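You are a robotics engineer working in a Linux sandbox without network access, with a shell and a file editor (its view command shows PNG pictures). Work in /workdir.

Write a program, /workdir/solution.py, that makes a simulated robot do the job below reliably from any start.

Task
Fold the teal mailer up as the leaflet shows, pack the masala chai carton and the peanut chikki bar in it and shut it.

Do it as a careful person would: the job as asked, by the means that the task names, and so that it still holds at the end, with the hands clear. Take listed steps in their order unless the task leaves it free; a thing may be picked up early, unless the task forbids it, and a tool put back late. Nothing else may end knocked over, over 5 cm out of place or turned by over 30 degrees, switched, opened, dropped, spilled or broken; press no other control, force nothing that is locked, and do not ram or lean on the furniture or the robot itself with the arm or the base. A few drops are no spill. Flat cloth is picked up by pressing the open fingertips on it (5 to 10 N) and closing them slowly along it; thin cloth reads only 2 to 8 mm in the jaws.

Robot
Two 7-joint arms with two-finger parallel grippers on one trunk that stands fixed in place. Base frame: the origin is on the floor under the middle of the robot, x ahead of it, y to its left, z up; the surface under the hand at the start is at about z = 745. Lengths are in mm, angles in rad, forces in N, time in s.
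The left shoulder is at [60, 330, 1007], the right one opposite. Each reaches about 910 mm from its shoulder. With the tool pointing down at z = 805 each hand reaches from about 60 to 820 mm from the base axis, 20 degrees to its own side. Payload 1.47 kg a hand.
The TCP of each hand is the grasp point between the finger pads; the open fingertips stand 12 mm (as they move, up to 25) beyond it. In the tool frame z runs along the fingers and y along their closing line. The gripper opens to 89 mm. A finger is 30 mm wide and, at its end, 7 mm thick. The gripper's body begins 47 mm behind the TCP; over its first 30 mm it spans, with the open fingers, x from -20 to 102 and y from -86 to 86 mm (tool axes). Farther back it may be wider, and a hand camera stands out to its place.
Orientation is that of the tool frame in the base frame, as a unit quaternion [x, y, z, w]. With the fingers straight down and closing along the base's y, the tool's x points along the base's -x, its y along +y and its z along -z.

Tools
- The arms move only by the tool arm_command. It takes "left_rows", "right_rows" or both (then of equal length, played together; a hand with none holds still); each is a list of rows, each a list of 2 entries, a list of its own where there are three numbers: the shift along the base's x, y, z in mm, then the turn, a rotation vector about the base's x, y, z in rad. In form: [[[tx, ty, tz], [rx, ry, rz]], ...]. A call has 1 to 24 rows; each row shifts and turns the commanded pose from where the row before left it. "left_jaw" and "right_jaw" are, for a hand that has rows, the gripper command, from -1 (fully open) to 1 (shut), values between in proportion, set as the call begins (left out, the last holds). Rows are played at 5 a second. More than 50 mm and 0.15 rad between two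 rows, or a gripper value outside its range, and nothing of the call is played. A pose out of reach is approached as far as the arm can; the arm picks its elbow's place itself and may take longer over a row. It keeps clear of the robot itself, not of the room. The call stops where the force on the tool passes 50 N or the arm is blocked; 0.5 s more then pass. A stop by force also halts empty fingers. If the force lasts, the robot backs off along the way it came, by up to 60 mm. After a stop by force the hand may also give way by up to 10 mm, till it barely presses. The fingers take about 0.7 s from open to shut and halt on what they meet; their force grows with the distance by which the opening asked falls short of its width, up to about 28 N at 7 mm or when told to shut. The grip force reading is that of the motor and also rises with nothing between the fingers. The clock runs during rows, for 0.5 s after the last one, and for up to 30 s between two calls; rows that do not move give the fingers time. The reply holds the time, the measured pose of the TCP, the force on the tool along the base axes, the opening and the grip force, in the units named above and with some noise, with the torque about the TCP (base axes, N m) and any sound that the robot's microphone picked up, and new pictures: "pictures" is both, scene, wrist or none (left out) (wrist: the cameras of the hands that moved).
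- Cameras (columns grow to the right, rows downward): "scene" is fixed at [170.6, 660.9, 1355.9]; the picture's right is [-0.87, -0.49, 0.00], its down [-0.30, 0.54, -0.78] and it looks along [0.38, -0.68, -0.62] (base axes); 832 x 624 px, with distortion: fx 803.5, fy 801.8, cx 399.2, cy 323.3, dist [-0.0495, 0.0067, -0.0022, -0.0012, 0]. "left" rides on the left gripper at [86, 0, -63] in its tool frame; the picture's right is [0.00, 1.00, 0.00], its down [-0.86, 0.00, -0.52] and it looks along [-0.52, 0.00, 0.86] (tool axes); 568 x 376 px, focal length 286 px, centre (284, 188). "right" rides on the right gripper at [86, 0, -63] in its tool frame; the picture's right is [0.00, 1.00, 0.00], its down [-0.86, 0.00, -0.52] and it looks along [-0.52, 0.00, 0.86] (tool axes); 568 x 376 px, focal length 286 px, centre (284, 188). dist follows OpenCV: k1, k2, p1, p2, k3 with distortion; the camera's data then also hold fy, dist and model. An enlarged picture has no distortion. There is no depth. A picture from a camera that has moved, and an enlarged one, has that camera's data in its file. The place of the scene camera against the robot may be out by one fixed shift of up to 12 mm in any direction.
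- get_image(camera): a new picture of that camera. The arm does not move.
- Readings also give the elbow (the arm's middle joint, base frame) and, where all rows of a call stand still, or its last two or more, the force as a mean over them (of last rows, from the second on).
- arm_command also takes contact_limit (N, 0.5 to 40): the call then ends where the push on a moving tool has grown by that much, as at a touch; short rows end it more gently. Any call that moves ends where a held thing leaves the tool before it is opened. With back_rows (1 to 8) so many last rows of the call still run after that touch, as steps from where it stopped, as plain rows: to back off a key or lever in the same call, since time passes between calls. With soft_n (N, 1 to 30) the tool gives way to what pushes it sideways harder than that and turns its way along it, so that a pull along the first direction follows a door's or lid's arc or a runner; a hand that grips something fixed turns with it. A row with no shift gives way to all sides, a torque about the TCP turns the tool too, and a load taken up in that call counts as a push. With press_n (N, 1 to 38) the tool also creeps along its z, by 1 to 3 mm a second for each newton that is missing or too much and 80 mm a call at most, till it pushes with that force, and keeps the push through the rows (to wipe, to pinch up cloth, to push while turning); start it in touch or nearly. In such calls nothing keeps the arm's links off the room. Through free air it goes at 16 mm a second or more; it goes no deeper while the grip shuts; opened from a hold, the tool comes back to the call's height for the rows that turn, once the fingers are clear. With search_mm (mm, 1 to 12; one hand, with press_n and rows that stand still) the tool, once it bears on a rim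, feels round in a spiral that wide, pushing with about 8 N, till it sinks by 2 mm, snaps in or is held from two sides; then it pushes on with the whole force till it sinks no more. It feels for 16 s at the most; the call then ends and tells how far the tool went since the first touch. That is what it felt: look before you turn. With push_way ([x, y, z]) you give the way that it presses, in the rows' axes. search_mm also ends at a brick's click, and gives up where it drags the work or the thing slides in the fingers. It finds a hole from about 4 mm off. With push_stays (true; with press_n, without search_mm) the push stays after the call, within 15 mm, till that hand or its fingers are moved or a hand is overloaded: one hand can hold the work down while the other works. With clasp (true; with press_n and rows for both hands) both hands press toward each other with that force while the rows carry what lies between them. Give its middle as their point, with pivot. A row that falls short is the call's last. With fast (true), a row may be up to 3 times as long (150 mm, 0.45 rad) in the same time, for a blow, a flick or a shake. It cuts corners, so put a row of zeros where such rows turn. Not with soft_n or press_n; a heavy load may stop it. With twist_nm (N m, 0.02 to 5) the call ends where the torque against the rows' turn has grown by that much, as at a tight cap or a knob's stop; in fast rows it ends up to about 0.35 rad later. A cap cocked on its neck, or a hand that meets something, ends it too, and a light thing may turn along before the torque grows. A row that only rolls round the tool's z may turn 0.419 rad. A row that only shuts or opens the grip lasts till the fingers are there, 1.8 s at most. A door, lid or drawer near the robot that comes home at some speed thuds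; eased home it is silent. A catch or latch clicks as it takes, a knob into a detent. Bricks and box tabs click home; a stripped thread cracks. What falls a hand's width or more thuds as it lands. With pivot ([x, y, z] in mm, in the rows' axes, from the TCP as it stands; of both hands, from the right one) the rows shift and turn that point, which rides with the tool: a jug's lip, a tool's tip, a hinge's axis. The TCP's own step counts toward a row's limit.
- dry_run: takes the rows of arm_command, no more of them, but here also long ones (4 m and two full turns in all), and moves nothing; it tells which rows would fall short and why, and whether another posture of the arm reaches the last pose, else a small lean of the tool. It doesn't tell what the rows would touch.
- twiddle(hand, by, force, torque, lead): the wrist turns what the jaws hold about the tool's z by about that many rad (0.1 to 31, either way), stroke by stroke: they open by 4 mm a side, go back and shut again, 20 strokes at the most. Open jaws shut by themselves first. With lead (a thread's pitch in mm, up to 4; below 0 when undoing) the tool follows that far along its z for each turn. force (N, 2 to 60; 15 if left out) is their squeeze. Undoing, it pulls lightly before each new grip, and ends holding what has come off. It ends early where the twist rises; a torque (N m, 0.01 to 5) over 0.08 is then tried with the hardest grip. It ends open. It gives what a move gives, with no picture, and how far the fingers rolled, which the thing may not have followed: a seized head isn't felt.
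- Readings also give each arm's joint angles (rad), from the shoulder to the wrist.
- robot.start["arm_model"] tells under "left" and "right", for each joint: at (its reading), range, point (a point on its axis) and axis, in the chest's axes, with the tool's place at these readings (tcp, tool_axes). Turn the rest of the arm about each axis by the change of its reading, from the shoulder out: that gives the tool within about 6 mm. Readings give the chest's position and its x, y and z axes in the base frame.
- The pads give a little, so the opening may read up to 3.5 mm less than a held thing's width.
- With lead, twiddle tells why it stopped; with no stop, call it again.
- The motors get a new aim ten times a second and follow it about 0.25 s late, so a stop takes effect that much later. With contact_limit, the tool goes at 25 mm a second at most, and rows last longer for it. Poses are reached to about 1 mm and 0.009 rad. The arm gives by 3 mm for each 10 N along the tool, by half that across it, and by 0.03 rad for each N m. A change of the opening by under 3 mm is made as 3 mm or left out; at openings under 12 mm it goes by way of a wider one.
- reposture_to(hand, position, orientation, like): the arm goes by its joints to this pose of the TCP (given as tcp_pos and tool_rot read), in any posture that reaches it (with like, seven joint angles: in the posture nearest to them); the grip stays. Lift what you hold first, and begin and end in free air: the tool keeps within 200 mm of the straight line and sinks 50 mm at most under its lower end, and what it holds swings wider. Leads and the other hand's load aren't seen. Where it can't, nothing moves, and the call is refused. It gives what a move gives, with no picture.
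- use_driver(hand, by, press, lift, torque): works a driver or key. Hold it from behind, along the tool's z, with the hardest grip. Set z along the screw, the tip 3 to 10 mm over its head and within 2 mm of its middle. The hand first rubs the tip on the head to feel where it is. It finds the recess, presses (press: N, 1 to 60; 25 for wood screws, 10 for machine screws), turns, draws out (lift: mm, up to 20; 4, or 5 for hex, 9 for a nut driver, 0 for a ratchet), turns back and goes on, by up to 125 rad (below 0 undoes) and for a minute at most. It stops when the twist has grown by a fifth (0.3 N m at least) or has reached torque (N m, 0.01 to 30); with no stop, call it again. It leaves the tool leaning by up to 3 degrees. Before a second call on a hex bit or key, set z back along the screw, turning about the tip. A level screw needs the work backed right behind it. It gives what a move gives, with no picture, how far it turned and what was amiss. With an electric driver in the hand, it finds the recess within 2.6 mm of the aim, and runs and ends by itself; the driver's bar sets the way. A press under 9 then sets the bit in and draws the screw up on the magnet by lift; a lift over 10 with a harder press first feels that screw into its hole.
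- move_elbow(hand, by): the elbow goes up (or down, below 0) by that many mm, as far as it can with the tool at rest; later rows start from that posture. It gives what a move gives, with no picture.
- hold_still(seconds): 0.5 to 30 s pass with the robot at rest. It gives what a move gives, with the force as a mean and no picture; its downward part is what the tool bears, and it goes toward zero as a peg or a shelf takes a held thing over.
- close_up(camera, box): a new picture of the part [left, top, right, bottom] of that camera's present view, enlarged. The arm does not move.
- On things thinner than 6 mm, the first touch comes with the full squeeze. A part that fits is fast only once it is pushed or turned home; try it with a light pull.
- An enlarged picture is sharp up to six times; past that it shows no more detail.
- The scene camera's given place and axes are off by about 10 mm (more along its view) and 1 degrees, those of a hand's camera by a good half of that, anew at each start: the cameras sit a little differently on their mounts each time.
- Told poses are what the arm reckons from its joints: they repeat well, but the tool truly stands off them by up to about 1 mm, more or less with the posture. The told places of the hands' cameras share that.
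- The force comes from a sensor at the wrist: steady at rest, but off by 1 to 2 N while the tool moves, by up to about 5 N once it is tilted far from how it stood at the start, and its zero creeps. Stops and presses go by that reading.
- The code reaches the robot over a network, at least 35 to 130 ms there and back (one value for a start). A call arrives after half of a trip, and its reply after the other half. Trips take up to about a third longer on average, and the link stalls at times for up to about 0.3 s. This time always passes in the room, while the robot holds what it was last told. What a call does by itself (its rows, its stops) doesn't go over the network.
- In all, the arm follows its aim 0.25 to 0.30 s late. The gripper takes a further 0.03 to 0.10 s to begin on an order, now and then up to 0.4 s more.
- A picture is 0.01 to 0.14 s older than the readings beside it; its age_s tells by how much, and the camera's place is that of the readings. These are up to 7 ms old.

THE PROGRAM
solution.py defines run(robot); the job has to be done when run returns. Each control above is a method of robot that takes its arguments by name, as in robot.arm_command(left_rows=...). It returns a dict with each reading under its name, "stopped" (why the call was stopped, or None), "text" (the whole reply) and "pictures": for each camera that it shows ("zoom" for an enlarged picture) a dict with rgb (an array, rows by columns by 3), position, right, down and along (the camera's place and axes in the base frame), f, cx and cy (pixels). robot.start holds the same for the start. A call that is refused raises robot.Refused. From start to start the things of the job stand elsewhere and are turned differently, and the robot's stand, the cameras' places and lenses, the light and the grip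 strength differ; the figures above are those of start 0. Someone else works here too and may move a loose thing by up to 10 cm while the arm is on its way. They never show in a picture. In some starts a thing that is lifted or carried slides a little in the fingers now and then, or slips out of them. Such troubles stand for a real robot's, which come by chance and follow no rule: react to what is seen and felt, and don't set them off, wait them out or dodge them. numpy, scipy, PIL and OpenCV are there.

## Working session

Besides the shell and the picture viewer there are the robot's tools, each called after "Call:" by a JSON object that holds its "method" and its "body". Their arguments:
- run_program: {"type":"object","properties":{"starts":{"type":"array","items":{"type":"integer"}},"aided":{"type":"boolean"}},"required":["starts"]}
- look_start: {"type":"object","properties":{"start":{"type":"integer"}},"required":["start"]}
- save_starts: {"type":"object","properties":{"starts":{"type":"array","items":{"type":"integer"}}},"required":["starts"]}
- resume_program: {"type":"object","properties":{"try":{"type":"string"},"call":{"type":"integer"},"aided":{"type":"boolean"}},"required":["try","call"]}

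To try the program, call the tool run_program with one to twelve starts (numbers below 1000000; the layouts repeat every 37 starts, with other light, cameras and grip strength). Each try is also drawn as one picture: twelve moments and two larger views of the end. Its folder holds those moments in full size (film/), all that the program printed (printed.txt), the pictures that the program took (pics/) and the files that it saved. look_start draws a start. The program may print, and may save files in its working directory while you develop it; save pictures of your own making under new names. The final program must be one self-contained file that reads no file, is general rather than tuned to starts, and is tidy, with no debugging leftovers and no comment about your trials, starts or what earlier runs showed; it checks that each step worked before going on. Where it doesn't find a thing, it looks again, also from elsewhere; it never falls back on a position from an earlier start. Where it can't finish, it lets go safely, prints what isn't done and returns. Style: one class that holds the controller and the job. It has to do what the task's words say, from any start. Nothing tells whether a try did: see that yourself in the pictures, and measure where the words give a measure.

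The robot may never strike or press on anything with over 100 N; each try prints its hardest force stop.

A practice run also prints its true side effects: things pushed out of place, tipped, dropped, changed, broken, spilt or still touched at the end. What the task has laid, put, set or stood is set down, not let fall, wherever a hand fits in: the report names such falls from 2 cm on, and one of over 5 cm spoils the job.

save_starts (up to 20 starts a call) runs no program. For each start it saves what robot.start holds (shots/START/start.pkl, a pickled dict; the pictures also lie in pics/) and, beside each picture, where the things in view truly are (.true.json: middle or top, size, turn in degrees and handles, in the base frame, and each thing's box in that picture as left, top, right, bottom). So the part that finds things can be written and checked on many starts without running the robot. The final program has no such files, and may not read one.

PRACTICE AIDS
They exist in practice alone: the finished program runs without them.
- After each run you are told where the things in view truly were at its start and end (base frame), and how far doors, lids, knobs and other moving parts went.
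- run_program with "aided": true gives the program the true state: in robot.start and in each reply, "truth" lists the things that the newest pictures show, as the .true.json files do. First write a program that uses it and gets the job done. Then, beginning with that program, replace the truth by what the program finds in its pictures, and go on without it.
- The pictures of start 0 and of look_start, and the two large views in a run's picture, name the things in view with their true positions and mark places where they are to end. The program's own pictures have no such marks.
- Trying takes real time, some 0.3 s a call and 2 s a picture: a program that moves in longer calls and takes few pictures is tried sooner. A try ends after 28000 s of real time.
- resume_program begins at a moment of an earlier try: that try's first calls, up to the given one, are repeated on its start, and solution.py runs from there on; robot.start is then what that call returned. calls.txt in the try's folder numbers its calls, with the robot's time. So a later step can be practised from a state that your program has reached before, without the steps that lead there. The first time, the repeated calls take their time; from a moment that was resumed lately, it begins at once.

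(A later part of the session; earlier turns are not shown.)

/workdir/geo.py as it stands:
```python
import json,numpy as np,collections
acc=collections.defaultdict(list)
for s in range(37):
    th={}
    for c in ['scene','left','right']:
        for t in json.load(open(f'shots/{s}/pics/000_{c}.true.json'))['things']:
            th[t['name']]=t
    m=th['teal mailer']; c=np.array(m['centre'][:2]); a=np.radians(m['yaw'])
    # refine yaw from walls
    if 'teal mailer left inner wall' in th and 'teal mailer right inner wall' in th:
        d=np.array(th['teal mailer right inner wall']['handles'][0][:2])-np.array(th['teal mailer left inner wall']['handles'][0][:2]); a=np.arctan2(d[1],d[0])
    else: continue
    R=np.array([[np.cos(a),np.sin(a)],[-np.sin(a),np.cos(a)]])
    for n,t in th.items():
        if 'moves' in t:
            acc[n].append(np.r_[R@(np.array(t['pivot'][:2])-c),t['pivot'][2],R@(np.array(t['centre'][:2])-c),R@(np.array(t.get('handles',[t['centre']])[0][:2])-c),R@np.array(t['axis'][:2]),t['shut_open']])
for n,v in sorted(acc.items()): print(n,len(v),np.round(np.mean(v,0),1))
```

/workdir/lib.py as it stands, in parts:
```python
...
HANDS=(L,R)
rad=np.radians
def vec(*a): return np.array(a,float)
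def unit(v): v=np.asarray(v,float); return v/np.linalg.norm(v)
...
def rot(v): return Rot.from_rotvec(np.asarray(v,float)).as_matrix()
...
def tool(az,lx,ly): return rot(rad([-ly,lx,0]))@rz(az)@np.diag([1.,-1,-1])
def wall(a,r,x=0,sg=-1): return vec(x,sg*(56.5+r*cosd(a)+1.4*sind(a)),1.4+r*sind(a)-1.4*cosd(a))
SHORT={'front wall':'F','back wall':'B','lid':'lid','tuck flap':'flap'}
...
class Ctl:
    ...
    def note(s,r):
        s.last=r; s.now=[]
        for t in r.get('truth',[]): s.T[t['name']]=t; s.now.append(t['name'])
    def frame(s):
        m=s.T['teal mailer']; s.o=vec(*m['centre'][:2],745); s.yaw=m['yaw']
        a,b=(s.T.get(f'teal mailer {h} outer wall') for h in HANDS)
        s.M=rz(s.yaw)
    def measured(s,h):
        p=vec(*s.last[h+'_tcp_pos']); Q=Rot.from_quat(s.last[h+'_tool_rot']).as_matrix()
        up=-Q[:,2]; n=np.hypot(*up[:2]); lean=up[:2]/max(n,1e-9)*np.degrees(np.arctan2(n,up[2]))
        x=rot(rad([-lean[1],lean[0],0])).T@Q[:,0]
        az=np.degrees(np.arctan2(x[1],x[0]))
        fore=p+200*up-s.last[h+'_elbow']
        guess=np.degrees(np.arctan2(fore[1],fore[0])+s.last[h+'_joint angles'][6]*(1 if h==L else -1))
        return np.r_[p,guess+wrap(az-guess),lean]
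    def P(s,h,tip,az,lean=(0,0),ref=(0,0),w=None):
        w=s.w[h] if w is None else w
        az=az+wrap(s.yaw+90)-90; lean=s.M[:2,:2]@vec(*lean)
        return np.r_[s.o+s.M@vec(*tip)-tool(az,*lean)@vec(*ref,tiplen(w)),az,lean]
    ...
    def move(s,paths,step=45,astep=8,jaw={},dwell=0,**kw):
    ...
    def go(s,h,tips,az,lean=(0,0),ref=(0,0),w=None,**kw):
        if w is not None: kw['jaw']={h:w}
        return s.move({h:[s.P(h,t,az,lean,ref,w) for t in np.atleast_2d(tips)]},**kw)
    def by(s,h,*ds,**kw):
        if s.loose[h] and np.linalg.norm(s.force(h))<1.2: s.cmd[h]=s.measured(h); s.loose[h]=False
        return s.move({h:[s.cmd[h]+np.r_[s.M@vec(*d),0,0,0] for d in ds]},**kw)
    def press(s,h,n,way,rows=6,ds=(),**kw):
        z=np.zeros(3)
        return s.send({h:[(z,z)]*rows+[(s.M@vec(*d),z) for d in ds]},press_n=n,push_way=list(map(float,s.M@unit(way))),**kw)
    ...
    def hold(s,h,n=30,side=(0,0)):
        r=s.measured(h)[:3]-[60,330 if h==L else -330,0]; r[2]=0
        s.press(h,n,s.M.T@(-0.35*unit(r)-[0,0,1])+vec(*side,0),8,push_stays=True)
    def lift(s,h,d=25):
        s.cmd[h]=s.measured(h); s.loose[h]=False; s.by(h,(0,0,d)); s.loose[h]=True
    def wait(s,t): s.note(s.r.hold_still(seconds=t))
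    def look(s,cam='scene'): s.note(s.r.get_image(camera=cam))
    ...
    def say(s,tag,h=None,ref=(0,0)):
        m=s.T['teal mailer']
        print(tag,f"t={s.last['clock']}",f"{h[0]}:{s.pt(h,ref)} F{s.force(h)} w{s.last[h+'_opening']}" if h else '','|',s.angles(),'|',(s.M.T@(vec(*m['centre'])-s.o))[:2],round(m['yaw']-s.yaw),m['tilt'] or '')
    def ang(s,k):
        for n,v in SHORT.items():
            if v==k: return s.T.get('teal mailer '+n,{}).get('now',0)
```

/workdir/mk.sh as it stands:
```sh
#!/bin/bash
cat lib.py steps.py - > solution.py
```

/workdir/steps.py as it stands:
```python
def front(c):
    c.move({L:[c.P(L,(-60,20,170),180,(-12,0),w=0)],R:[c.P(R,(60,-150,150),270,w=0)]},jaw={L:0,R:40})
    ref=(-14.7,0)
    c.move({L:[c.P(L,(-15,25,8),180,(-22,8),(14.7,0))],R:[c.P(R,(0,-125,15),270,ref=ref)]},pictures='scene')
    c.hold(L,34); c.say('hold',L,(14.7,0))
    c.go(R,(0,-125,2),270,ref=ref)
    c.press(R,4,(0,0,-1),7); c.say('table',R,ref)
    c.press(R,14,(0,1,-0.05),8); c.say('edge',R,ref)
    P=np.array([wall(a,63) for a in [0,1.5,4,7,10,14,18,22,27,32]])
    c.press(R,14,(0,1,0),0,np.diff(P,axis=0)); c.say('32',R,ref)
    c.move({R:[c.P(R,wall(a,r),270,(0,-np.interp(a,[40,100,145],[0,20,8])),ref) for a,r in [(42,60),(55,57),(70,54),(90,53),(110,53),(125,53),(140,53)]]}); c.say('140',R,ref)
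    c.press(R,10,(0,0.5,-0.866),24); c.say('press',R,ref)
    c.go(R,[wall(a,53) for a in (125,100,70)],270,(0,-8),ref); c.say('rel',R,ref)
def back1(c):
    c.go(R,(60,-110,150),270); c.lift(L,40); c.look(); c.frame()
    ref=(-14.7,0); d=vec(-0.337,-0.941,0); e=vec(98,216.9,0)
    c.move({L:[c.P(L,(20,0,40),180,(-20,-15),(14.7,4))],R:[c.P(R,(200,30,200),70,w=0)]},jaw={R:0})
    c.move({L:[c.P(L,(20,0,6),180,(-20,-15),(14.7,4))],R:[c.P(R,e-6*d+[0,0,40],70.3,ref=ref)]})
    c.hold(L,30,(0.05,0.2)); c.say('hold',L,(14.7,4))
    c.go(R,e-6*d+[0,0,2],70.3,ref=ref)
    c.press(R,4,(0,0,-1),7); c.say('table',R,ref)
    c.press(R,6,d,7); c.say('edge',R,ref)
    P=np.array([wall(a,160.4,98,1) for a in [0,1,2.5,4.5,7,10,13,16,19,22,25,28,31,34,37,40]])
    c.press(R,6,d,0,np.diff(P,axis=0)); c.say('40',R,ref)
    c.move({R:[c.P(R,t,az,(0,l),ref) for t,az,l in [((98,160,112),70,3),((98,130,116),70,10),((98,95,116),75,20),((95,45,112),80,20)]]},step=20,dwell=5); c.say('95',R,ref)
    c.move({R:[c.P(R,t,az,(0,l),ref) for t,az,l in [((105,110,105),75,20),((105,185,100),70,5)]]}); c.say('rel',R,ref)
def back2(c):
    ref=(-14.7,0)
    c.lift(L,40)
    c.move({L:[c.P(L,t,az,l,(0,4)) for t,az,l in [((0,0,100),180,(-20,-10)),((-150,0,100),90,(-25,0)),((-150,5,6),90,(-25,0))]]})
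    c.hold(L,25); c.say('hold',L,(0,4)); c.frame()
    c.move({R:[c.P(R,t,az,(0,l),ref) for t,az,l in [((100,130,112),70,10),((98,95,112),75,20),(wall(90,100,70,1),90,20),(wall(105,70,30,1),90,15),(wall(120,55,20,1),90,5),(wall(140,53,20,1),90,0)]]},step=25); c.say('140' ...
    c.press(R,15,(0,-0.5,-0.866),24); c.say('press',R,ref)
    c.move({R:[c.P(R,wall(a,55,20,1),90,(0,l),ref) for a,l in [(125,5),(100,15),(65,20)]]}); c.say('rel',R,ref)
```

Call:
{"method": "resume_program", "body": {"try": "021_start23", "call": 11, "aided": true}}

```text
start 23: the program crashed; ended at 32 s after 3 calls; force stops 0; side effects: none; picture: runs/022_start23/film.png
truly, at the start (base frame, mm): teal mailer middle [534.0, 1.0, 746.0], turned -83.0 degrees; masala chai carton middle [489.0, 298.0, 755.0], turned 132.0 degrees; teal mailer inside top [538.0, 2.0, 748.0], turned -83.0 degrees; peanut chikki bar middle [522.0, -315.0, 753.0], turned 162.0 degrees; teal mailer right front ear middle [461.0, -123.0, 746.0], turned to -0.0 degrees (shut 90.0, open 0.0); teal mailer right inner wall middle [556.0, -192.0, 746.0], turned to 0.0 degrees (shut 90.0, open 0.0); teal mailer right wall top middle [552.0, -158.0, 746.0], turned to 0.0 degrees (shut 90.0, open 0.0); teal mailer right outer wall middle [548.0, -123.0, 746.0], turned to -0.0 degrees (shut 90.0, open 0.0); teal mailer left front ear middle [435.0, 105.0, 746.0], turned to -0.0 degrees (shut 90.0, open 0.0); teal mailer front wall middle [447.0, -9.0, 746.0], turned to 0.0 degrees (shut 90.0, open 0.0); teal mailer left wall top middle [516.0, 160.0, 746.0], turned to 0.0 degrees (shut 90.0, open 0.0); teal mailer left inner wall middle [512.0, 194.0, 746.0], turned to 0.0 degrees (shut 90.0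, open 0.0); teal mailer left outer wall middle [520.0, 125.0, 746.0], turned to -0.0 degrees (shut 90.0, open 0.0); teal mailer right back ear middle [633.0, -103.0, 746.0], turned to 0.0 degrees (shut 90.0, open 0.0); steel gathiya die middle [540.0, -490.0, 767.0], turned 0.0 degrees; teal mailer left back ear middle [607.0, 125.0, 746.0], turned to 0.0 degrees (shut 90.0, open 0.0)
truly, at the end (base frame, mm): teal mailer middle [533.0, 5.0, 747.0], turned -82.0 degrees; masala chai carton middle [489.0, 298.0, 755.0], turned 132.0 degrees; teal mailer inside top [537.0, 6.0, 748.0], turned -82.0 degrees; peanut chikki bar middle [522.0, -315.0, 753.0], turned 162.0 degrees; teal mailer back wall middle [620.0, 17.0, 747.0], turned to 0.0 degrees (shut 90.0, open 0.0); teal mailer front wall middle [471.0, -3.0, 777.0], turned to 79.5 degrees (shut 90.0, open 0.0); teal mailer left outer wall middle [516.0, 129.0, 747.0], turned to -0.0 degrees (shut 90.0, open 0.0); teal mailer left back ear middle [603.0, 130.0, 747.0], turned to 0.1 degrees (shut 90.0, open 0.0); teal mailer left front ear middle [456.0, 111.0, 776.0], turned to -0.9 degrees (shut 90.0, open 0.0); teal mailer right outer wall middle [549.0, -119.0, 747.0], turned to 0.0 degrees (shut 90.0, open 0.0); teal mailer right back ear middle [634.0, -97.0, 747.0], turned to 0.1 degrees (shut 90.0, open 0.0); teal mailer right front ear middle [486.0, -117.0, 776.0], turned to -0.9 degrees (shut 90.0, open 0.0); teal mailer left wall top middle [512.0, 164.0, 747.0], turned to 0.0 degrees (shut 90.0, open 0.0); teal mailer lid middle [706.0, 28.0, 747.0], turned to -0.0 degrees (shut 90.0, open 0.0); teal mailer right wall top middle [554.0, -153.0, 747.0], turned to 0.0 degrees (shut 90.0, open 0.0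); teal mailer left lid wing middle [692.0, 132.0, 747.0], turned to 0.0 degrees (shut 90.0, open 0.0)
truly, parts that move: teal mailer right front ear turns from 90 (shut) to 0 (open) degrees: -0 at the start, -6.3 to -0 on the way, -0.9 at the end; teal mailer right inner wall turns from 90 (shut) to 0 (open) degrees: 0 at the start, 0 to 0 on the way, 0 at the end; teal mailer right wall top turns from 90 (shut) to 0 (open) degrees: 0 at the start, 0 to 0 on the way, 0 at the end; teal mailer right outer wall turns from 90 (shut) to 0 (open) degrees: -0 at the start, -0 to -0 on the way, 0 at the end; teal mailer left front ear turns from 90 (shut) to 0 (open) degrees: -0 at the start, -6.3 to -0 on the way, -0.9 at the end; teal mailer front wall turns from 90 (shut) to 0 (open) degrees: 0 at the start, 0 to 137.9 on the way, 79.5 at the end; teal mailer left wall top turns from 90 (shut) to 0 (open) degrees: 0 at the start, 0 to 0 on the way, 0 at the end; teal mailer left inner wall turns from 90 (shut) to 0 (open) degrees: 0 at the start, 0 to 0 on the way, 0 at the end
Traceback (most recent call last):
  File "solution.py", line 132, in run
    back1(c); back2(c)
    ~~~~~^^^
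  File "solution.py", line 112, in back1
    c.move({L:[c.P(L,(20,0,40),180,(-20,-15),(14.7,4))],R:[c.P(R,(200,30,200),70,w=0)]},jaw={R:0})
    ~~~~~~^^^^^^^^^^^^^^^^^^^^^^^^^^^^^^^^^^^^^^^^^^^^^^^^^^^^^^^^^^^^^^^^^^^^^^^^^^^^^^^^^^^^^^^^
  File "solution.py", line 58, in move
    if s.loose[h] and np.linalg.norm(s.force(h))<1.2: s.cmd[h]=s.measured(h); s.loose[h]=False
                                     ~~~~~~~^^^
  File "solution.py", line 46, in force
    def force(s,h): return s.M.T@vec(*s.last[h+'_wrist_force'])
                                      ~~~~~~^^^^^^^^^^^^^^^^^^
KeyError: 'left_wrist_force'
```

```bash
cd /workdir && python3 - <<'EOF'
s=open('lib.py').read()
s=s.replace("s.last=r; s.now=[]","s.last={**getattr(s,'last',{}),**r}; s.now=[]")
s=s.replace("""        s.press(h,n,s.M.T@(-0.35*unit(r)-[0,0,1])+vec(*side,0),8,push_stays=True)
    def lift(s,h,d=25):
        s.cmd[h]=s.measured(h); s.loose[h]=False; s.by(h,(0,0,d)); s.loose[h]=True""","""        s.way=s.M.T@(-0.35*unit(r)-[0,0,1])+vec(*side,0)
        s.press(h,n,s.way,8,push_stays=True)
    def lift(s,h,d=25):
        up=-12*getattr(s,'way',vec(-0.2,-0.28,-1))
        s.cmd[h]=s.measured(h); s.loose[h]=False; s.by(h,up,up+(0,0,d)); s.loose[h]=True""")
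open('lib.py','w').write(s)
EOF
./mk.sh <<'EOF'
def run(robot):
    c=Ctl(robot); c.w={L:0,R:40}
    back1(c); back2(c)
EOF
```

```text
(no output)
```

Call:
{"method": "resume_program", "body": {"try": "021_start23", "call": 11, "aided": true}}

```text
start 23: the program ran to its end; ended at 70 s after 19 calls; force stops 0; side effects: gift box left side is still touched; gift box left roll is still touched; picture: runs/023_start23/film.png
truly, at the start (base frame, mm): teal mailer middle [534.0, 1.0, 746.0], turned -83.0 degrees; masala chai carton middle [489.0, 298.0, 755.0], turned 132.0 degrees; teal mailer inside top [538.0, 2.0, 748.0], turned -83.0 degrees; peanut chikki bar middle [522.0, -315.0, 753.0], turned 162.0 degrees; teal mailer right front ear middle [461.0, -123.0, 746.0], turned to -0.0 degrees (shut 90.0, open 0.0); teal mailer right inner wall middle [556.0, -192.0, 746.0], turned to 0.0 degrees (shut 90.0, open 0.0); teal mailer right wall top middle [552.0, -158.0, 746.0], turned to 0.0 degrees (shut 90.0, open 0.0); teal mailer right outer wall middle [548.0, -123.0, 746.0], turned to -0.0 degrees (shut 90.0, open 0.0); teal mailer left front ear middle [435.0, 105.0, 746.0], turned to -0.0 degrees (shut 90.0, open 0.0); teal mailer front wall middle [447.0, -9.0, 746.0], turned to 0.0 degrees (shut 90.0, open 0.0); teal mailer left wall top middle [516.0, 160.0, 746.0], turned to 0.0 degrees (shut 90.0, open 0.0); teal mailer left inner wall middle [512.0, 194.0, 746.0], turned to 0.0 degrees (shut 90.0, open 0.0); teal mailer left outer wall middle [520.0, 125.0, 746.0], turned to -0.0 degrees (shut 90.0, open 0.0); teal mailer right back ear middle [633.0, -103.0, 746.0], turned to 0.0 degrees (shut 90.0, open 0.0);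 steel gathiya die middle [540.0, -490.0, 767.0], turned 0.0 degrees; teal mailer left back ear middle [607.0, 125.0, 746.0], turned to 0.0 degrees (shut 90.0, open 0.0)
truly, at the end (base frame, mm): teal mailer middle [535.0, 4.0, 747.0], turned -82.0 degrees; masala chai carton middle [489.0, 298.0, 755.0], turned 132.0 degrees; teal mailer inside top [538.0, 5.0, 748.0], turned -82.0 degrees; peanut chikki bar middle [522.0, -315.0, 753.0], turned 162.0 degrees; teal mailer left wall top middle [513.0, 163.0, 746.0], turned to 0.4 degrees (shut 90.0, open 0.0); teal mailer left inner wall middle [509.0, 197.0, 747.0], turned to -0.0 degrees (shut 90.0, open 0.0); teal mailer left outer wall middle [518.0, 128.0, 746.0], turned to -0.0 degrees (shut 90.0, open 0.0); teal mailer back wall middle [622.0, 16.0, 747.0], turned to 0.0 degrees (shut 90.0, open 0.0); teal mailer left front ear middle [454.0, 110.0, 775.0], turned to -0.9 degrees (shut 90.0, open 0.0); teal mailer left back ear middle [605.0, 130.0, 747.0], turned to 0.1 degrees (shut 90.0, open 0.0); teal mailer right back ear middle [636.0, -98.0, 747.0], turned to 0.1 degrees (shut 90.0, open 0.0); teal mailer lid middle [707.0, 27.0, 747.0], turned to 0.0 degrees (shut 90.0, open 0.0); teal mailer front wall middle [469.0, -4.0, 776.0], turned to 71.9 degrees (shut 90.0, open 0.0); teal mailer right outer wall middle [551.0, -119.0, 747.0], turned to 0.0 degrees (shut 90.0, open 0.0); teal mailer right lid wing middle [722.0, -77.0, 747.0], turned to 0.0 degrees (shut 90.0, open 0.0); teal mailer right front ear middle [484.0, -118.0, 775.0], turned to -0.9 degrees (shut 90.0, open 0.0)
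truly, parts that move: teal mailer right front ear turns from 90 (shut) to 0 (open) degrees: -0 at the start, -0.9 to -0 on the way, -0.9 at the end; teal mailer right inner wall turns from 90 (shut) to 0 (open) degrees: 0 at the start, 0 to 0 on the way, 0 at the end; teal mailer right wall top turns from 90 (shut) to 0 (open) degrees: 0 at the start, 0 to 0 on the way, 0 at the end; teal mailer right outer wall turns from 90 (shut) to 0 (open) degrees: -0 at the start, -0 to -0 on the way, 0 at the end; teal mailer left front ear turns from 90 (shut) to 0 (open) degrees: -0 at the start, -0.9 to -0 on the way, -0.9 at the end; teal mailer front wall turns from 90 (shut) to 0 (open) degrees: 0 at the start, 0 to 79.7 on the way, 71.9 at the end; teal mailer left wall top turns from 90 (shut) to 0 (open) degrees: 0 at the start, 0 to 0.4 on the way, 0.4 at the end; teal mailer left inner wall turns from 90 (shut) to 0 (open) degrees: 0 at the start, 0 to 0 on the way, -0 at the end
   ! ['right hand out of reach, approached as far as the arm can: row 5 (row 5: joint 1 at its end (1 is at the shoulder); short by 5.0 mm and 0.0 rad)']
hold t=43.3 l:[19.   0.3  3.5] F[-4.6 -9.9 33.3] w0.0 | F=72 lfe=-1 rfe=-1 | [ 1.  -0.1] 0 
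   ! ['right hand out of reach, approached as far as the arm can: row 1 (row 1: joint 1 at its end (1 is at the shoulder); short by 33.0 mm and 0.0 rad)']
table t=46.9 r:[129.2 161.7  71.6] F[-0.   0.4 -0.1] w0.0 | F=72 lfe=-1 rfe=-1 | [ 1.  -0.1] 0 
edge t=48.9 r:[124.1 146.2  71.2] F[-0.   0.4 -0.3] w0.0 | F=72 lfe=-1 rfe=-1 | [ 1.  -0.1] 0 
40 t=52.5 r:[111.8  74.6 174.7] F[ 0.2 -0.1 -0.1] w0.0 | F=72 lfe=-1 rfe=-1 | [ 1.  -0.1] 0 
   ! ['right hand out of reach, approached as far as the arm can: row 5 (row 5: joint 1 at its end (1 is at the shoulder); short by 18.0 mm and 0.017 rad)']
95 t=54.1 r:[102.3 131.5 131.5] F[-0.3  0.  -0.3] w0.0 | F=72 lfe=-1 rfe=-1 | [ 1.  -0.1] 0 
   ! ['right hand out of reach, approached as far as the arm can: row 1 (row 1: joint 1 at its end (1 is at the shoulder); short by 11.0 mm and 0.105 rad)']
rel t=54.9 r:[102.1 130.8 130.9] F[-0.6 -0.4 -0.5] w0.0 | F=72 lfe=-1 rfe=-1 | [ 1.  -0.1] 0 
hold t=62.3 l:[-149.7    5.9    4.8] F[-0.9 -3.3 28.1] w0.0 | F=72 lfe=-1 | [-0.1 -1. ] 0 
   ! ['right hand out of reach, approached as far as the arm can: row 1 (row 1: joint 1 at its end (1 is at the shoulder); short by 10.0 mm and 0.07 rad)']
140 t=63.1 r:[103.  131.2 130. ] F[-0.2 -0.2  0.2] w0.0 | F=72 lfe=-1 | [0. 0.] 0 
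press t=68.5 r:[103.   90.5  61. ] F[-0.4 -0.  -0.1] w0.0 | lfe=-1 | [0. 0.] 0 
   ! ['right hand out of reach, approached as far as the arm can: row 5 (row 5: joint 1 at its end (1 is at the shoulder); short by 7.0 mm and 0.052 rad)']
rel t=70.1 r:[20.2 43.2 53. ] F[-0.6 -0.4 -0.2] w0.0 | F=72 lfe=-1 rfe=-1 | [0.1 1. ] 0
```

```bash
cd /workdir && ls runs/023_start23; python3 - <<'EOF'
import pickle,numpy as np
np.set_printoptions(precision=2,suppress=True,linewidth=200)
s=pickle.load(open('shots/23/start.pkl','rb'))
for h in ('left','right'):
    m=s['arm_model'][h]
    for k in ('at','range','point','axis','tcp'): print(h,k,np.array(m[k]).tolist() if k!='range' else np.array(m[k]).round(2).tolist())
for i in range(0,37,3):
    s=pickle.load(open(f'shots/{i}/start.pkl','rb')); print(i,np.array(s['left_joint angles']),np.array(s['right_joint angles']),np.array(s['chest position']))
EOF
```

```text
calls.txt
film
film.png
pics
printed.txt
solution.py
left at [1.03062, -0.46356, -0.37577, 2.10661, -0.16528, 1.47219, -2.43316]
left range [[-3.05, 3.05], [-2.02, 2.06], [-3.05, 3.05], [-0.05, 3.16], [-3.05, 3.05], [-1.66, 3.11], [-3.05, 3.05]]
left point [[60.0, 330.0, 0.0], [60.0, 330.0, 0.0], [-7.4, 442.3, 262.1], [31.6, 414.8, 283.9], [304.6, 197.9, 326.0], [304.6, 197.9, 326.0], [362.3, 148.5, 229.0]]
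left axis [[0.0, 0.0, -1.0], [0.8577, 0.5142, 0.0], [0.2299, -0.3834, -0.8945], [0.629, 0.7599, -0.1641], [-0.7559, 0.6471, 0.0991], [0.6503, 0.7597, -0.0003], [0.0007, -0.0002, 1.0]]
left tcp [362.2, 148.6, 79.2]
right at [1.53554, -0.72745, -0.87965, 2.13977, -0.53948, 1.52472, -2.31204]
right range [[-3.05, 3.05], [-2.02, 2.06], [-3.05, 3.05], [-0.05, 3.16], [-3.05, 3.05], [-1.66, 3.11], [-3.05, 3.05]]
right point [[60.0, -330.0, 0.0], [60.0, -330.0, 0.0], [53.1, -524.7, 218.8], [94.4, -501.2, 241.1], [357.1, -273.7, 292.0], [357.1, -273.7, 292.0], [408.6, -217.8, 195.1]]
right axis [[0.0, 0.0, 1.0], [-0.9994, 0.0352, 0.0], [-0.0234, -0.6646, 0.7468], [-0.6167, 0.5975, 0.5124], [0.6754, 0.736, -0.0453], [-0.7368, 0.6761, -0.0009], [0.0012, -0.0001, -1.0]]
right tcp [408.8, -217.8, 45.3]
0 [ 0.83 -0.5  -0.44  2.21 -0.21  1.39 -2.67] [ 0.55 -0.09 -0.02  1.92 -0.    1.32 -2.62] [   0.   -0. 1007.]
3 [ 1.5  -0.9  -0.96  2.1  -0.7   1.64 -2.43] [ 0.49 -0.05  0.06  1.89  0.    1.31 -2.59] [  -0.1   -0.1 1007. ]
6 [ 0.21  0.45  0.46  1.43 -0.2   1.3  -2.46] [ 1.19 -0.69 -0.85  2.13 -0.5   1.51 -2.64] [  -0.    -0.  1007.1]
9 [ 1.49 -0.9  -1.18  2.01 -0.81  1.58 -2.65] [ 0.07  0.41  0.58  1.53 -0.23  1.26 -2.46] [   0.    -0.1 1007.2]
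12 [-0.37  0.14 -0.26  1.8   0.04  1.21  2.5 ] [ 1.35 -0.64 -1.01  2.21 -0.55  1.34 -2.56] [  -0.1    0.  1007. ]
15 [ 0.51  0.2   0.24  1.51 -0.05  1.43 -2.38] [-1.16 -0.55  0.71  2.15  0.35  1.43  2.56] [   0.1   -0.  1007. ]
18 [ 0.65 -0.13  0.07  1.85  0.01  1.42 -2.43] [-1.06 -0.36  0.52  2.02  0.18  1.45  2.56] [   0.1    0.1 1006.9]
21 [ 1.49 -0.99 -1.09  2.17 -0.83  1.58 -2.48] [ 0.53  0.01  0.07  1.81 -0.    1.32 -2.54] [   0.     0.1 1007.1]
24 [-1.36 -0.56  1.13  2.05  0.51  1.37  2.73] [ 0.54 -0.1  -0.02  1.92 -0.    1.32 -2.62] [  -0.     0.  1006.9]
27 [ 0.15  0.02  0.1   1.93 -0.    1.18 -2.89] [-0.24  0.14 -0.49  1.69  0.07  1.33  2.4 ] [   0.1    0.  1007.1]
30 [ 1.25 -0.47 -0.72  2.08 -0.3   1.44 -2.5 ] [ 1.14 -0.29 -0.62  2.   -0.17  1.39 -2.56] [   0.2    0.2 1007.1]
33 [ 0.6  -0.14  0.11  1.96  0.02  1.33 -2.44] [ 1.57 -0.65 -1.15  2.04 -0.59  1.43 -2.54] [  -0.1   -0.  1006.9]
36 [-0.9  -0.26 -0.1   2.15 -0.03  1.26  2.15] [ 0.67 -0.11  0.07  1.85  0.01  1.4  -2.41] [  -0.1   -0.  1007. ]
```

```bash
cd /workdir && python3 - <<'EOF'
s=open('lib.py').read()
s=s.replace("s.last={**getattr(s,'last',{}),**r}; s.now=[]","""s.last={**getattr(s,'last',{}),**r}; s.now=[]
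        with open('q.txt','a') as f: print(s.last['clock'],*[x for h in HANDS for k in ('_joint angles','_tcp_pos','_tool_rot') for x in s.last[h+k]],file=f)""")
s+='''    def fk(s,h,q):
        m=s.r.start['arm_model'][h] if 'arm_model' in s.r.start else pickle.loads(MODEL)[h]
        Q,t=np.eye(3),np.zeros(3); pts,axs=[],[]
        for p,a,d in zip(m['point'],m['axis'],q-vec(*m['at'])):
            pts.append(Q@p+t); axs.append(Q@a); turn=rot(axs[-1]*d)
            Q,t=turn@Q,turn@(t-pts[-1])+pts[-1]
        p=Q@m['tcp']+t
        J=np.array([np.r_[np.cross(a,p-o),200*a] for a,o in zip(axs,pts)]).T
        return p+s.last['chest position'],Q@np.array(m['tool_axes']).T,J
    def ik(s,h,g):
        sg=-1 if h==L else 1
        az=np.degrees(np.arctan2(g[1]+330*sg,g[0]-60))
        q=vec(sg*rad(az),0,0,1.7,0,1.4,sg*rad(az-g[3]))
        for _ in range(40):
            p,Q,J=s.fk(h,q); e=np.r_[g[:3]-p,200*Rot.from_matrix(tool(*g[3:])@Q.T).as_rotvec()]
            J[:,2]=0; d=J.T@np.linalg.solve(J@J.T+25*np.eye(6),e); q+=d*min(1,0.4/np.abs(d).max())
        return q,np.linalg.norm(e)
    def repose(s,h,g):
        q,e=s.ik(h,g)
        s.note(s.r.reposture_to(hand=h,position=list(map(float,g[:3])),orientation=list(map(float,Rot.from_matrix(tool(*g[3:])).as_quat())),like=list(map(float,q))))
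        print('repose',np.round(q,2).tolist(),round(e,1),s.last[h+'_joint angles'],s.last['clock'])
        s.cmd[h]=s.measured(h); s.loose[h]=True
'''
open('lib.py','w').write(s)
s=open('steps.py').read()
s=s.replace("""    c.move({L:[c.P(L,(-60,20,170),180,(-12,0),w=0)],R:[c.P(R,(60,-150,150),270,w=0)]},jaw={L:0,R:40})
""","""    c.repose(L,c.P(L,(-200,0,250),180)); c.repose(R,c.P(R,(200,0,250),270))
    c.move({L:[c.P(L,(-60,20,170),180,(-12,0),w=0)],R:[c.P(R,(60,-150,150),270,w=0)]},jaw={L:0,R:40})
""").replace("c.hold(L,34)","c.hold(L,30,(0,-0.45))").replace("c.press(R,10,(0,0.5,-0.866),24)","c.press(R,15,(0,0.5,-0.866),24)").replace("(-15,25,8)","(-15,32,6)")
s=s.replace("(-20,-15),(14.7,4)","(-20,-5),(14.7,4)")
open('steps.py','w').write(s)
EOF
./mk.sh <<'EOF'
def run(robot):
    c=Ctl(robot)
    front(c); back1(c); back2(c)
EOF
python3 - <<'EOF'
import pickle,types,os
exec(open('/workdir/lib.py').read())
os.chdir('/tmp')
st=pickle.load(open('/workdir/shots/23/start.pkl','rb')); st['truth']=[{'name':'teal mailer','centre':[534,1,746],'yaw':-83}]
c=Ctl(types.SimpleNamespace(start=st))
np.set_printoptions(precision=2)
for h in HANDS: print(c.fk(h,vec(*st[h+'_joint angles']))[:2])
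print(c.ik(L,c.P(L,(-200,0,250),180)),c.ik(R,c.P(R,(200,0,250),270)))
for y in (230,280,330,380): print(y,c.ik(R,c.P(R,(98,y,0),70,w=0)))
EOF
```

```text
(array([ 361.75,  148.68, 1085.97]), array([[-1.,  0., -0.],
       [ 0.,  1.,  0.],
       [ 0.,  0., -1.]]))
(array([ 408.49, -217.62, 1051.98]), array([[-1., -0.,  0.],
       [-0.,  1.,  0.],
       [-0.,  0., -1.]]))
(array([ 0.28, -0.03,  0.  ,  1.96,  0.  ,  1.21,  1.98]), np.float64(3.649230160218671e-13)) (array([ 0.26,  0.13,  0.  ,  1.77,  0.  ,  1.24, -3.  ]), np.float64(1.4378507998467174e-12))
230 (array([0.35, 1.33, 0.  , 0.49, 0.  , 1.31, 0.58]), np.float64(40.42112452610406))
280 (array([0.34, 1.38, 0.  , 0.41, 0.  , 1.28, 0.56]), np.float64(75.89943801356652))
330 (array([0.32, 1.42, 0.  , 0.35, 0.  , 1.32, 0.55]), np.float64(129.16444278784502))
380 (array([0.31, 1.44, 0.  , 0.3 , 0.  , 1.36, 0.54]), np.float64(178.13494746273415))
```

```bash
cd /workdir && python3 - <<'EOF'
import json,numpy as np
out=[]
for s in range(37):
    th={}
    for c in ['scene','left','right']:
        for t in json.load(open(f'shots/{s}/pics/000_{c}.true.json'))['things']: th[t['name']]=t
    m=th['teal mailer']; x,y=m['centre'][:2]
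    b=np.degrees(np.arctan2(y,x))
    out.append(f"{s:2d} ({x:.0f},{y:4.0f}) rel{(m['yaw']+90-b+180)%360-180:5.0f} L{np.hypot(x-60,y-330):.0f} R{np.hypot(x-60,y+330):.0f}")
for i in range(0,37,3): print('   '.join(out[i:i+3]))
EOF
```

```text
 0 (467,  63) rel  -22 L487 R566    1 (499,  17) rel   -3 L539 R560    2 (551, 100) rel  -21 L542 R653
 3 (430, 121) rel   -6 L425 R583    4 (551, -55) rel   28 L624 R563    5 (576,  81) rel   80 L573 R660
 6 (558,-160) rel  -67 L699 R526    7 (573,  71) rel   -3 L575 R651    8 (525,-143) rel   24 L663 R501
 9 (630, 253) rel -163 L575 R815   10 (490,-145) rel  129 L641 R468   11 (475, -18) rel  -17 L542 R519
12 (501, -71) rel   10 L596 R511   13 (475, 133) rel  -19 L459 R622   14 (626,-206) rel   92 L780 R579
15 (468,-189) rel   -3 L660 R432   16 (515,  84) rel  -25 L517 R615   17 (575,  19) rel  -11 L602 R622
18 (564,-215) rel   29 L742 R517   19 (600,-124) rel  -11 L705 R578   20 (566, 132) rel    7 L543 R685
21 (548, 174) rel    7 L512 R702   22 (504,  25) rel   17 L539 R568   23 (534,   1) rel    7 L577 R578
24 (439, 132) rel   12 L428 R598   25 (441, 142) rel   -8 L425 R607   26 (559, -95) rel   27 L655 R552
27 (482,  11) rel  147 L529 R543   28 (538,-146) rel   19 L675 R512   29 (463, 126) rel    7 L452 R609
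30 (592,  90) rel  -28 L584 R678   31 (540,  56) rel  -16 L553 R616   32 (567,-124) rel  -10 L681 R547
33 (531,-119) rel   49 L651 R516   34 (558,  47) rel   22 L573 R625   35 (474,  13) rel   29 L521 R538
36 (566, 167) rel  -11 L532 R709
```

```bash
cd /workdir && python3 - <<'EOF'
s=open('steps.py').read()
s=s[:s.index('def back1')]+'''
def back1(c):
    c.go(R,(60,-110,150),270); c.lift(L,40); c.look(); c.frame()
    ref=(-14.7,-4); d=vec(-0.337,-0.941,0); e=vec(98,216.9,0); ln=(33,-12)
    c.move({L:[c.P(L,(20,5,40),180,(-20,-5),(14.7,4))],R:[c.P(R,(200,30,200),70,w=0)]},jaw={R:0})
    c.move({L:[c.P(L,(20,5,6),180,(-20,-5),(14.7,4))],R:[c.P(R,e-6*d+[0,0,40],70.3,ln,ref)]})
    c.hold(L,30,(0.2,0.35)); c.say('hold',L,(14.7,4))
    c.go(R,e-6*d+[0,0,2],70.3,ln,ref)
    c.press(R,4,(0,0,-1),7); c.say('table',R,ref)
    c.press(R,6,d,7); c.say('edge',R,ref)
    P=np.array([wall(a,160.4,98,1) for a in [0,1,2.5,4.5,7,10,13,16,19,22,25,28,31,34,37,40]])
    c.press(R,6,d,0,np.diff(P,axis=0)); c.say('40',R,ref)
    c.move({R:[c.P(R,t,az,l,ref) for t,az,l in [((98,160,112),70,(33,-8)),((98,130,116),72,(33,0)),((98,95,112),80,(33,10)),((95,45,105),85,(33,12))]]},step=20,dwell=5); c.say('95',R,ref)
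    c.move({R:[c.P(R,t,az,l,ref) for t,az,l in [((105,110,90),80,(33,10)),((115,170,80),80,(33,0))]]}); c.say('rel',R,ref)
def back2(c):
    ref=(-14.7,-4)
    c.lift(L,40)
    c.move({L:[c.P(L,t,az,l,(0,4)) for t,az,l in [((0,0,100),180,(-20,-10)),((-140,0,100),90,(-25,0)),((-140,5,6),90,(-25,0))]]})
    c.hold(L,25); c.say('hold',L,(0,4)); c.frame()
    c.move({R:[c.P(R,t,az,l,ref) for t,az,l in [((100,130,105),80,(33,0)),((98,95,105),80,(33,10)),(wall(90,100,70,1),90,(30,12)),(wall(105,70,30,1),90,(25,5)),(wall(120,55,20,1),90,(20,0)),(wall(140,53,20,1),90,(15,-5))]]},step=25); c.say('140',R,ref)
    c.press(R,15,(0,-0.5,-0.866),24); c.say('press',R,ref)
    c.move({R:[c.P(R,wall(a,55,x,1),90,l,ref) for a,x,l in [(125,20,(20,0)),(100,40,(30,10)),(55,70,(40,10))]]}); c.say('rel',R,ref)
'''
s=s.replace("c.repose(R,c.P(R,(200,0,250),270))","c.repose(R,c.P(R,(120,-100,250),260))")
open('steps.py','w').write(s)
EOF
./mk.sh <<'EOF'
def run(robot):
    c=Ctl(robot)
    front(c); back1(c); back2(c)
EOF
```

```text
(no output)
```

Call:
{"method": "run_program", "body": {"starts": [23], "aided": true}}

```text
start 23: the program ran to its end; ended at 76 s after 31 calls; force stops 0; side effects: gift box left side is still touched; picture: runs/024_start23/film.png
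truly, at the start (base frame, mm): teal mailer middle [534.0, 1.0, 746.0], turned -83.0 degrees; masala chai carton middle [489.0, 298.0, 755.0], turned 132.0 degrees; teal mailer inside top [538.0, 2.0, 748.0], turned -83.0 degrees; peanut chikki bar middle [522.0, -315.0, 753.0], turned 162.0 degrees; teal mailer right front ear middle [461.0, -123.0, 746.0], turned to -0.0 degrees (shut 90.0, open 0.0); teal mailer right inner wall middle [556.0, -192.0, 746.0], turned to 0.0 degrees (shut 90.0, open 0.0); teal mailer right wall top middle [552.0, -158.0, 746.0], turned to 0.0 degrees (shut 90.0, open 0.0); teal mailer right outer wall middle [548.0, -123.0, 746.0], turned to -0.0 degrees (shut 90.0, open 0.0); teal mailer left front ear middle [435.0, 105.0, 746.0], turned to -0.0 degrees (shut 90.0, open 0.0); teal mailer front wall middle [447.0, -9.0, 746.0], turned to 0.0 degrees (shut 90.0, open 0.0); teal mailer left wall top middle [516.0, 160.0, 746.0], turned to 0.0 degrees (shut 90.0, open 0.0); teal mailer left inner wall middle [512.0, 194.0, 746.0], turned to 0.0 degrees (shut 90.0, open 0.0); teal mailer left outer wall middle [520.0, 125.0, 746.0], turned to -0.0 degrees (shut 90.0, open 0.0); teal mailer right back ear middle [633.0, -103.0, 746.0], turned to 0.0 degrees (shut 90.0, open 0.0); steel gathiya die middle [540.0, -490.0, 767.0], turned 0.0 degrees; teal mailer left back ear middle [607.0, 125.0, 746.0], turned to 0.0 degrees (shut 90.0, open 0.0)
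truly, at the end (base frame, mm): teal mailer middle [532.0, 2.0, 747.0], turned -83.0 degrees; masala chai carton middle [489.0, 298.0, 755.0], turned 132.0 degrees; teal mailer inside top [536.0, 2.0, 748.0], turned -83.0 degrees; peanut chikki bar middle [522.0, -315.0, 753.0], turned 162.0 degrees; teal mailer left wall top middle [514.0, 161.0, 746.0], turned to 0.5 degrees (shut 90.0, open 0.0); teal mailer left outer wall middle [518.0, 126.0, 746.0], turned to -0.0 degrees (shut 90.0, open 0.0); teal mailer left inner wall middle [510.0, 195.0, 747.0], turned to -0.0 degrees (shut 90.0, open 0.0); teal mailer right back ear middle [631.0, -103.0, 747.0], turned to 0.0 degrees (shut 90.0, open 0.0); teal mailer left front ear middle [456.0, 109.0, 776.0], turned to -6.9 degrees (shut 90.0, open 0.0); teal mailer right lid wing middle [718.0, -83.0, 747.0], turned to 0.8 degrees (shut 90.0, open 0.0); teal mailer left back ear middle [605.0, 126.0, 747.0], turned to 0.0 degrees (shut 90.0, open 0.0); teal mailer back wall middle [620.0, 12.0, 747.0], turned to 0.2 degrees (shut 90.0, open 0.0); teal mailer right outer wall middle [546.0, -122.0, 747.0], turned to 0.0 degrees (shut 90.0, open 0.0); teal mailer lid middle [705.0, 22.0, 747.0], turned to -0.3 degrees (shut 90.0, open 0.0); teal mailer right wall top middle [550.0, -157.0, 747.0], turned to 0.0 degrees (shut 90.0, open 0.0); teal mailer right inner wall middle [554.0, -191.0, 747.0], turned to -0.0 degrees (shut 90.0, open 0.0)
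truly, parts that move: teal mailer right front ear turns from 90 (shut) to 0 (open) degrees: -0 at the start, -19.7 to -0 on the way, -6.9 at the end; teal mailer right inner wall turns from 90 (shut) to 0 (open) degrees: 0 at the start, 0 to 0 on the way, -0 at the end; teal mailer right wall top turns from 90 (shut) to 0 (open) degrees: 0 at the start, 0 to 0 on the way, 0 at the end; teal mailer right outer wall turns from 90 (shut) to 0 (open) degrees: -0 at the start, -0 to -0 on the way, 0 at the end; teal mailer left front ear turns from 90 (shut) to 0 (open) degrees: -0 at the start, -19.7 to -0 on the way, -6.9 at the end; teal mailer front wall turns from 90 (shut) to 0 (open) degrees: 0 at the start, 0 to 143.6 on the way, 82.8 at the end; teal mailer left wall top turns from 90 (shut) to 0 (open) degrees: 0 at the start, 0 to 0.5 on the way, 0.5 at the end; teal mailer left inner wall turns from 90 (shut) to 0 (open) degrees: 0 at the start, 0 to 0 on the way, -0 at the end
repose [0.28, -0.03, 0.0, 1.96, 0.0, 1.21, 1.98] 0.0 [0.377, -0.026, -0.093, 1.955, -0.005, 1.215, 1.981] 5.8
repose [0.47, -0.13, 0.0, 2.07, 0.0, 1.2, -2.62] 0.0 [0.485, -0.127, -0.01, 2.066, 0.0, 1.206, -2.615] 7.8
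hold t=13.1 l:[-16.9  27.8   2.2] F[ 3.4 10.3 27.2] w0.0 |  | [-1.2 -1.9] 0 
table t=15.8 r:[   0.2 -125.3    0.3] F[ 0.4 -1.9  3.1] w40.5 |  | [-1.2 -1.9] 0 
edge t=18.1 r:[  -1.6 -120.6   -0.1] F[ -0.6 -11.9   7.1] w40.0 |  | [-1.1 -0.9] 0 
32 t=20.4 r:[  -0.6 -113.6   28.8] F[ -0.6 -13.2   2.3] w39.6 | F=28 | [-1.1 -0.9] 0 
140 t=22.4 r:[  1.3 -11.4  41.5] F[ 1.3 -8.2  4.2] w40.5 | F=140 lfe=-9 rfe=-9 | [-1.1 -0.9] 0 
press t=27.9 r:[ 0.7 -9.  38.6] F[  3.3 -13.2   9. ] w40.7 | F=144 lfe=-20 rfe=-20 | [-1.1 -0.9] 0 
rel t=29.2 r:[  0.4 -73.4  47.7] F[-0.4 -0.1 -0.2] w40.0 | F=83 lfe=-7 rfe=-7 | [-1.1 -0.9] 0 
hold t=44.4 l:[22.2  9.6  2.7] F[-4.7 -9.1 28.9] w0.0 | F=83 lfe=-7 rfe=-7 | [2.5 3.7] 0 
table t=47.2 r:[ 99.4 223.7   5. ] F[ 0.6 -0.3  3.8] w0.0 | F=83 lfe=-7 rfe=-7 | [2.5 3.7] 0 
edge t=49.2 r:[ 99.9 221.7   5. ] F[1.4 5.4 1.7] w0.0 | F=83 lfe=-7 rfe=-7 | [2.5 3.7] 0 
40 t=52.8 r:[ 93.1 170.  105.1] F[ 0.   0.  -0.1] w0.0 | F=83 lfe=-7 rfe=-7 rw=1 | [2.5 3.7] 0 
95 t=56.9 r:[ 95.2  45.  103.7] F[-0.2  0.1 -0.6] w0.0 | F=83 lfe=-7 rfe=-7 rw=1 | [2.5 3.7] 0 
rel t=58.2 r:[115.9 169.8  79.1] F[-0.   0.5 -0.5] w0.0 | F=83 lfe=-7 rfe=-7 rw=1 | [2.5 3.7] 0 
hold t=65.6 l:[-139.9    4.7    4.9] F[ 0.  -2.4 26.7] w0.0 | F=83 lfe=-7 rw=1 | [1.4 2.9] 0 
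140 t=68.5 r:[20.7 16.8 35.7] F[0. 0. 0.] w0.0 | F=83 lfe=-7 rfe=-7 | [0. 0.] 0 
press t=74.0 r:[20.7 -0.9  3.9] F[ 0.8  3.7 14.7] w0.0 | F=83 lfe=-7 rfe=-7 | [0. 0.] 0 
rel t=76.0 r:[70.3 81.9 34.4] F[-0.3 -0.2 -0.4] w0.0 | lfe=-7 rw=1 | [0. 0.] 0
```

```bash
cd /workdir && python3 geo.py | cut -c1-150; grep -n "44.4\|47.2" runs/024_start23/calls.txt; python3 - <<'EOF'
import numpy as np
q=np.loadtxt('/workdir/runs/024_start23/q.txt'); np.set_printoptions(precision=2,suppress=True,linewidth=200)
for r in q[::2]: print(r[0],r[1:8],r[15:22])
EOF
```

```text
teal mailer back wall 11 [-2.00e-01  5.66e+01  7.46e+02 -1.00e-01  8.82e+01 -1.00e-01  8.82e+01
  1.00e+00  0.00e+00  9.00e+01  0.00e+00]
teal mailer front wall 15 [-2.00e-01 -5.64e+01  7.46e+02 -1.00e-01 -8.78e+01 -1.00e-01 -8.78e+01
 -1.00e+00  0.00e+00  9.00e+01  0.00e+00]
teal mailer left back ear 13 [ -90.1   88.7  746.  -115.1   86.7 -134.6   82.8   -0.     1.    90.
    0. ]
teal mailer left front ear 17 [ -89.9  -88.7  746.  -115.   -86.6 -134.4  -82.7    0.     1.    90.
    0. ]
teal mailer left inner wall 19 [-1.631e+02 -0.000e+00  7.460e+02 -1.942e+02 -1.000e-01 -2.175e+02
 -0.000e+00  0.000e+00  1.000e+00  9.000e+01  0.000e+00]
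teal mailer left lid wing 7 [ -82.3  172.7  746.  -105.4  174.6 -128.3  186.    -0.     1.    90.
    0. ]
teal mailer left outer wall 18 [-9.340e+01  0.000e+00  7.460e+02 -1.249e+02  2.000e-01 -1.249e+02
  2.000e-01  0.000e+00  1.000e+00  9.000e+01  0.000e+00]
teal mailer left wall top 18 [-1.562e+02 -0.000e+00  7.460e+02 -1.598e+02 -1.000e-01 -1.598e+02
 -1.000e-01  0.000e+00  1.000e+00  9.000e+01  0.000e+00]
teal mailer lid 3 [-2.000e-01  1.198e+02  7.460e+02 -4.000e-01  1.746e+02 -4.000e-01
  1.746e+02  1.000e+00 -0.000e+00  9.000e+01  0.000e+00]
teal mailer right back ear 14 [ 90.   88.8 746.  114.9  86.5 134.2  82.6  -0.   -1.   90.    0. ]
teal mailer right front ear 19 [ 89.8 -88.8 746.  115.  -86.6 134.4 -82.8  -0.   -1.   90.    0. ]
teal mailer right inner wall 19 [163.    0.  746.  194.1  -0.  217.4  -0.   -0.   -1.   90.    0. ]
teal mailer right lid wing 6 [ 82.2 172.7 746.  105.4 174.8 127.9 186.2  -0.   -1.   90.    0. ]
teal mailer right outer wall 19 [ 9.34e+01  1.00e-01  7.46e+02  1.25e+02  0.00e+00  1.25e+02  0.00e+00
 -0.00e+00 -1.00e+00  9.00e+01  0.00e+00]
teal mailer right wall top 19 [ 1.563e+02  1.000e-01  7.460e+02  1.599e+02  0.000e+00  1.599e+02
  0.000e+00 -0.000e+00 -1.000e+00  9.000e+01  0.000e+00]
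teal mailer tuck flap 2 [-0.000e+00  2.294e+02  7.460e+02 -8.000e-01  2.571e+02 -1.000e-01
  2.771e+02  1.000e+00  0.000e+00  9.000e+01  0.000e+00]
19:19 44.4 s arm_command
21:21 47.2 s arm_command
0.0 [ 1.03 -0.46 -0.38  2.11 -0.17  1.47 -2.43] [ 1.54 -0.73 -0.88  2.14 -0.54  1.52 -2.31]
7.8 [ 0.38 -0.03 -0.09  1.96 -0.01  1.22  1.98] [ 0.48 -0.13 -0.01  2.07  0.    1.21 -2.62]
10.8 [0.28 0.64 0.19 1.78 0.46 0.7  1.77] [ 0.62  0.28  0.13  2.29 -0.07  0.58 -2.46]
13.8 [0.28 0.61 0.21 1.85 0.49 0.61 1.73] [ 0.62  0.31  0.13  2.29 -0.07  0.55 -2.46]
18.1 [0.28 0.61 0.21 1.85 0.49 0.61 1.73] [ 0.61  0.33  0.13  2.26 -0.07  0.56 -2.46]
22.4 [0.28 0.61 0.21 1.85 0.49 0.61 1.73] [ 0.56  0.41  0.09  2.05 -0.25  0.55 -2.41]
29.2 [0.28 0.61 0.2  1.85 0.49 0.62 1.73] [ 0.56  0.27  0.15  2.22 -0.21  0.56 -2.38]
32.4 [0.28 0.56 0.19 1.84 0.47 0.72 1.78] [ 0.44  0.    0.16  2.19  0.01  0.95 -2.66]
38.6 [0.48 0.45 0.14 2.02 0.39 0.4  1.94] [ 0.35  0.22 -0.09  1.76  0.02  1.16  0.34]
42.2 [0.47 0.53 0.15 2.03 0.41 0.32 1.91] [0.13 1.07 0.12 1.02 0.59 0.89 0.06]
45.2 [0.47 0.55 0.16 2.01 0.41 0.3  1.9 ] [0.13 1.13 0.13 1.   0.6  0.85 0.03]
49.2 [0.47 0.55 0.16 2.01 0.41 0.3  1.9 ] [0.13 1.12 0.14 1.03 0.6  0.83 0.02]
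56.9 [0.47 0.55 0.16 2.01 0.41 0.3  1.9 ] [ 0.06  0.65  0.17  1.51  0.53  1.21 -0.07]
59.4 [0.49 0.46 0.13 2.02 0.39 0.39 1.94] [0.07 0.98 0.15 1.02 0.5  1.17 0.  ]
65.6 [ 0.02  0.36  0.25  2.28  0.81  0.45 -0.35] [0.07 0.98 0.15 1.02 0.5  1.17 0.  ]
74.0 [ 0.02  0.36  0.25  2.28  0.81  0.45 -0.35] [0.39 0.53 0.13 2.   0.34 0.45 0.09]
```

```bash
cd /workdir && python3 - <<'EOF'
s=open('lib.py').read()
s=s.replace("""        a,b=(s.T.get(f'teal mailer {h} outer wall') for h in HANDS)
""","""        piv={'F':(0,-56.5),'B':(0,56.5),'rO':(93.4,0),'lO':(-93.4,0)}; flat=lambda k:abs(s.ang(k))<3
        if flat('B'): piv.update(rbe=(90,88.7),lbe=(-90,88.7),lid=(0,119.8),rw=(82.3,172.7),lw=(-82.3,172.7),flap=(0,229.4))
        if flat('F'): piv.update(rfe=(90,-88.7),lfe=(-90,-88.7))
        for k,g in(('r',1),('l',-1)):
            if flat(k+'O'): piv.update({k+'T':(156.3*g,0),k+'I':(163.1*g,0)})
        pairs=[(complex(*piv[SHORT[n[12:]]]),complex(*s.T[n]['pivot'][:2])) for n in s.now if SHORT.get(n[12:]) in piv]+[(0,complex(*m['centre'][:2]))]
        a,b=np.array(pairs).T; z=np.exp(1j*rad(s.yaw))*150**2+((b-b.mean())*np.conj(a-a.mean())).sum(); z/=abs(z); o=b.mean()-z*a.mean()
        s.o=vec(o.real,o.imag,745); s.yaw=np.degrees(np.angle(z))
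""")
open('lib.py','w').write(s)
EOF
./mk.sh <<'EOF'
def run(robot):
    c=Ctl(robot); c.w={L:0,R:0}
    c.look(R); c.frame()
    ref=(-14.7,4); d=vec(-0.337,-0.941,0); e=vec(98,216.9,0); ln=(33,-12)
    c.go(R,[e-6*d+[0,0,20],e-6*d+[0,0,2]],70.3,ln,ref)
    c.press(R,4,(0,0,-1),7); c.say('table',R,ref)
    c.press(R,7,d,7); c.say('edge',R,ref)
    A=[0,1,2.5,5,9,14,20,26,32,40]
    for a,b in zip(A,A[1:]):
        c.press(R,7,d,0,[(wall(b,160.4,98,1)-wall(a,160.4,98,1))/2]*2); c.say(b,R,ref)
EOF
```

```text
(no output)
```

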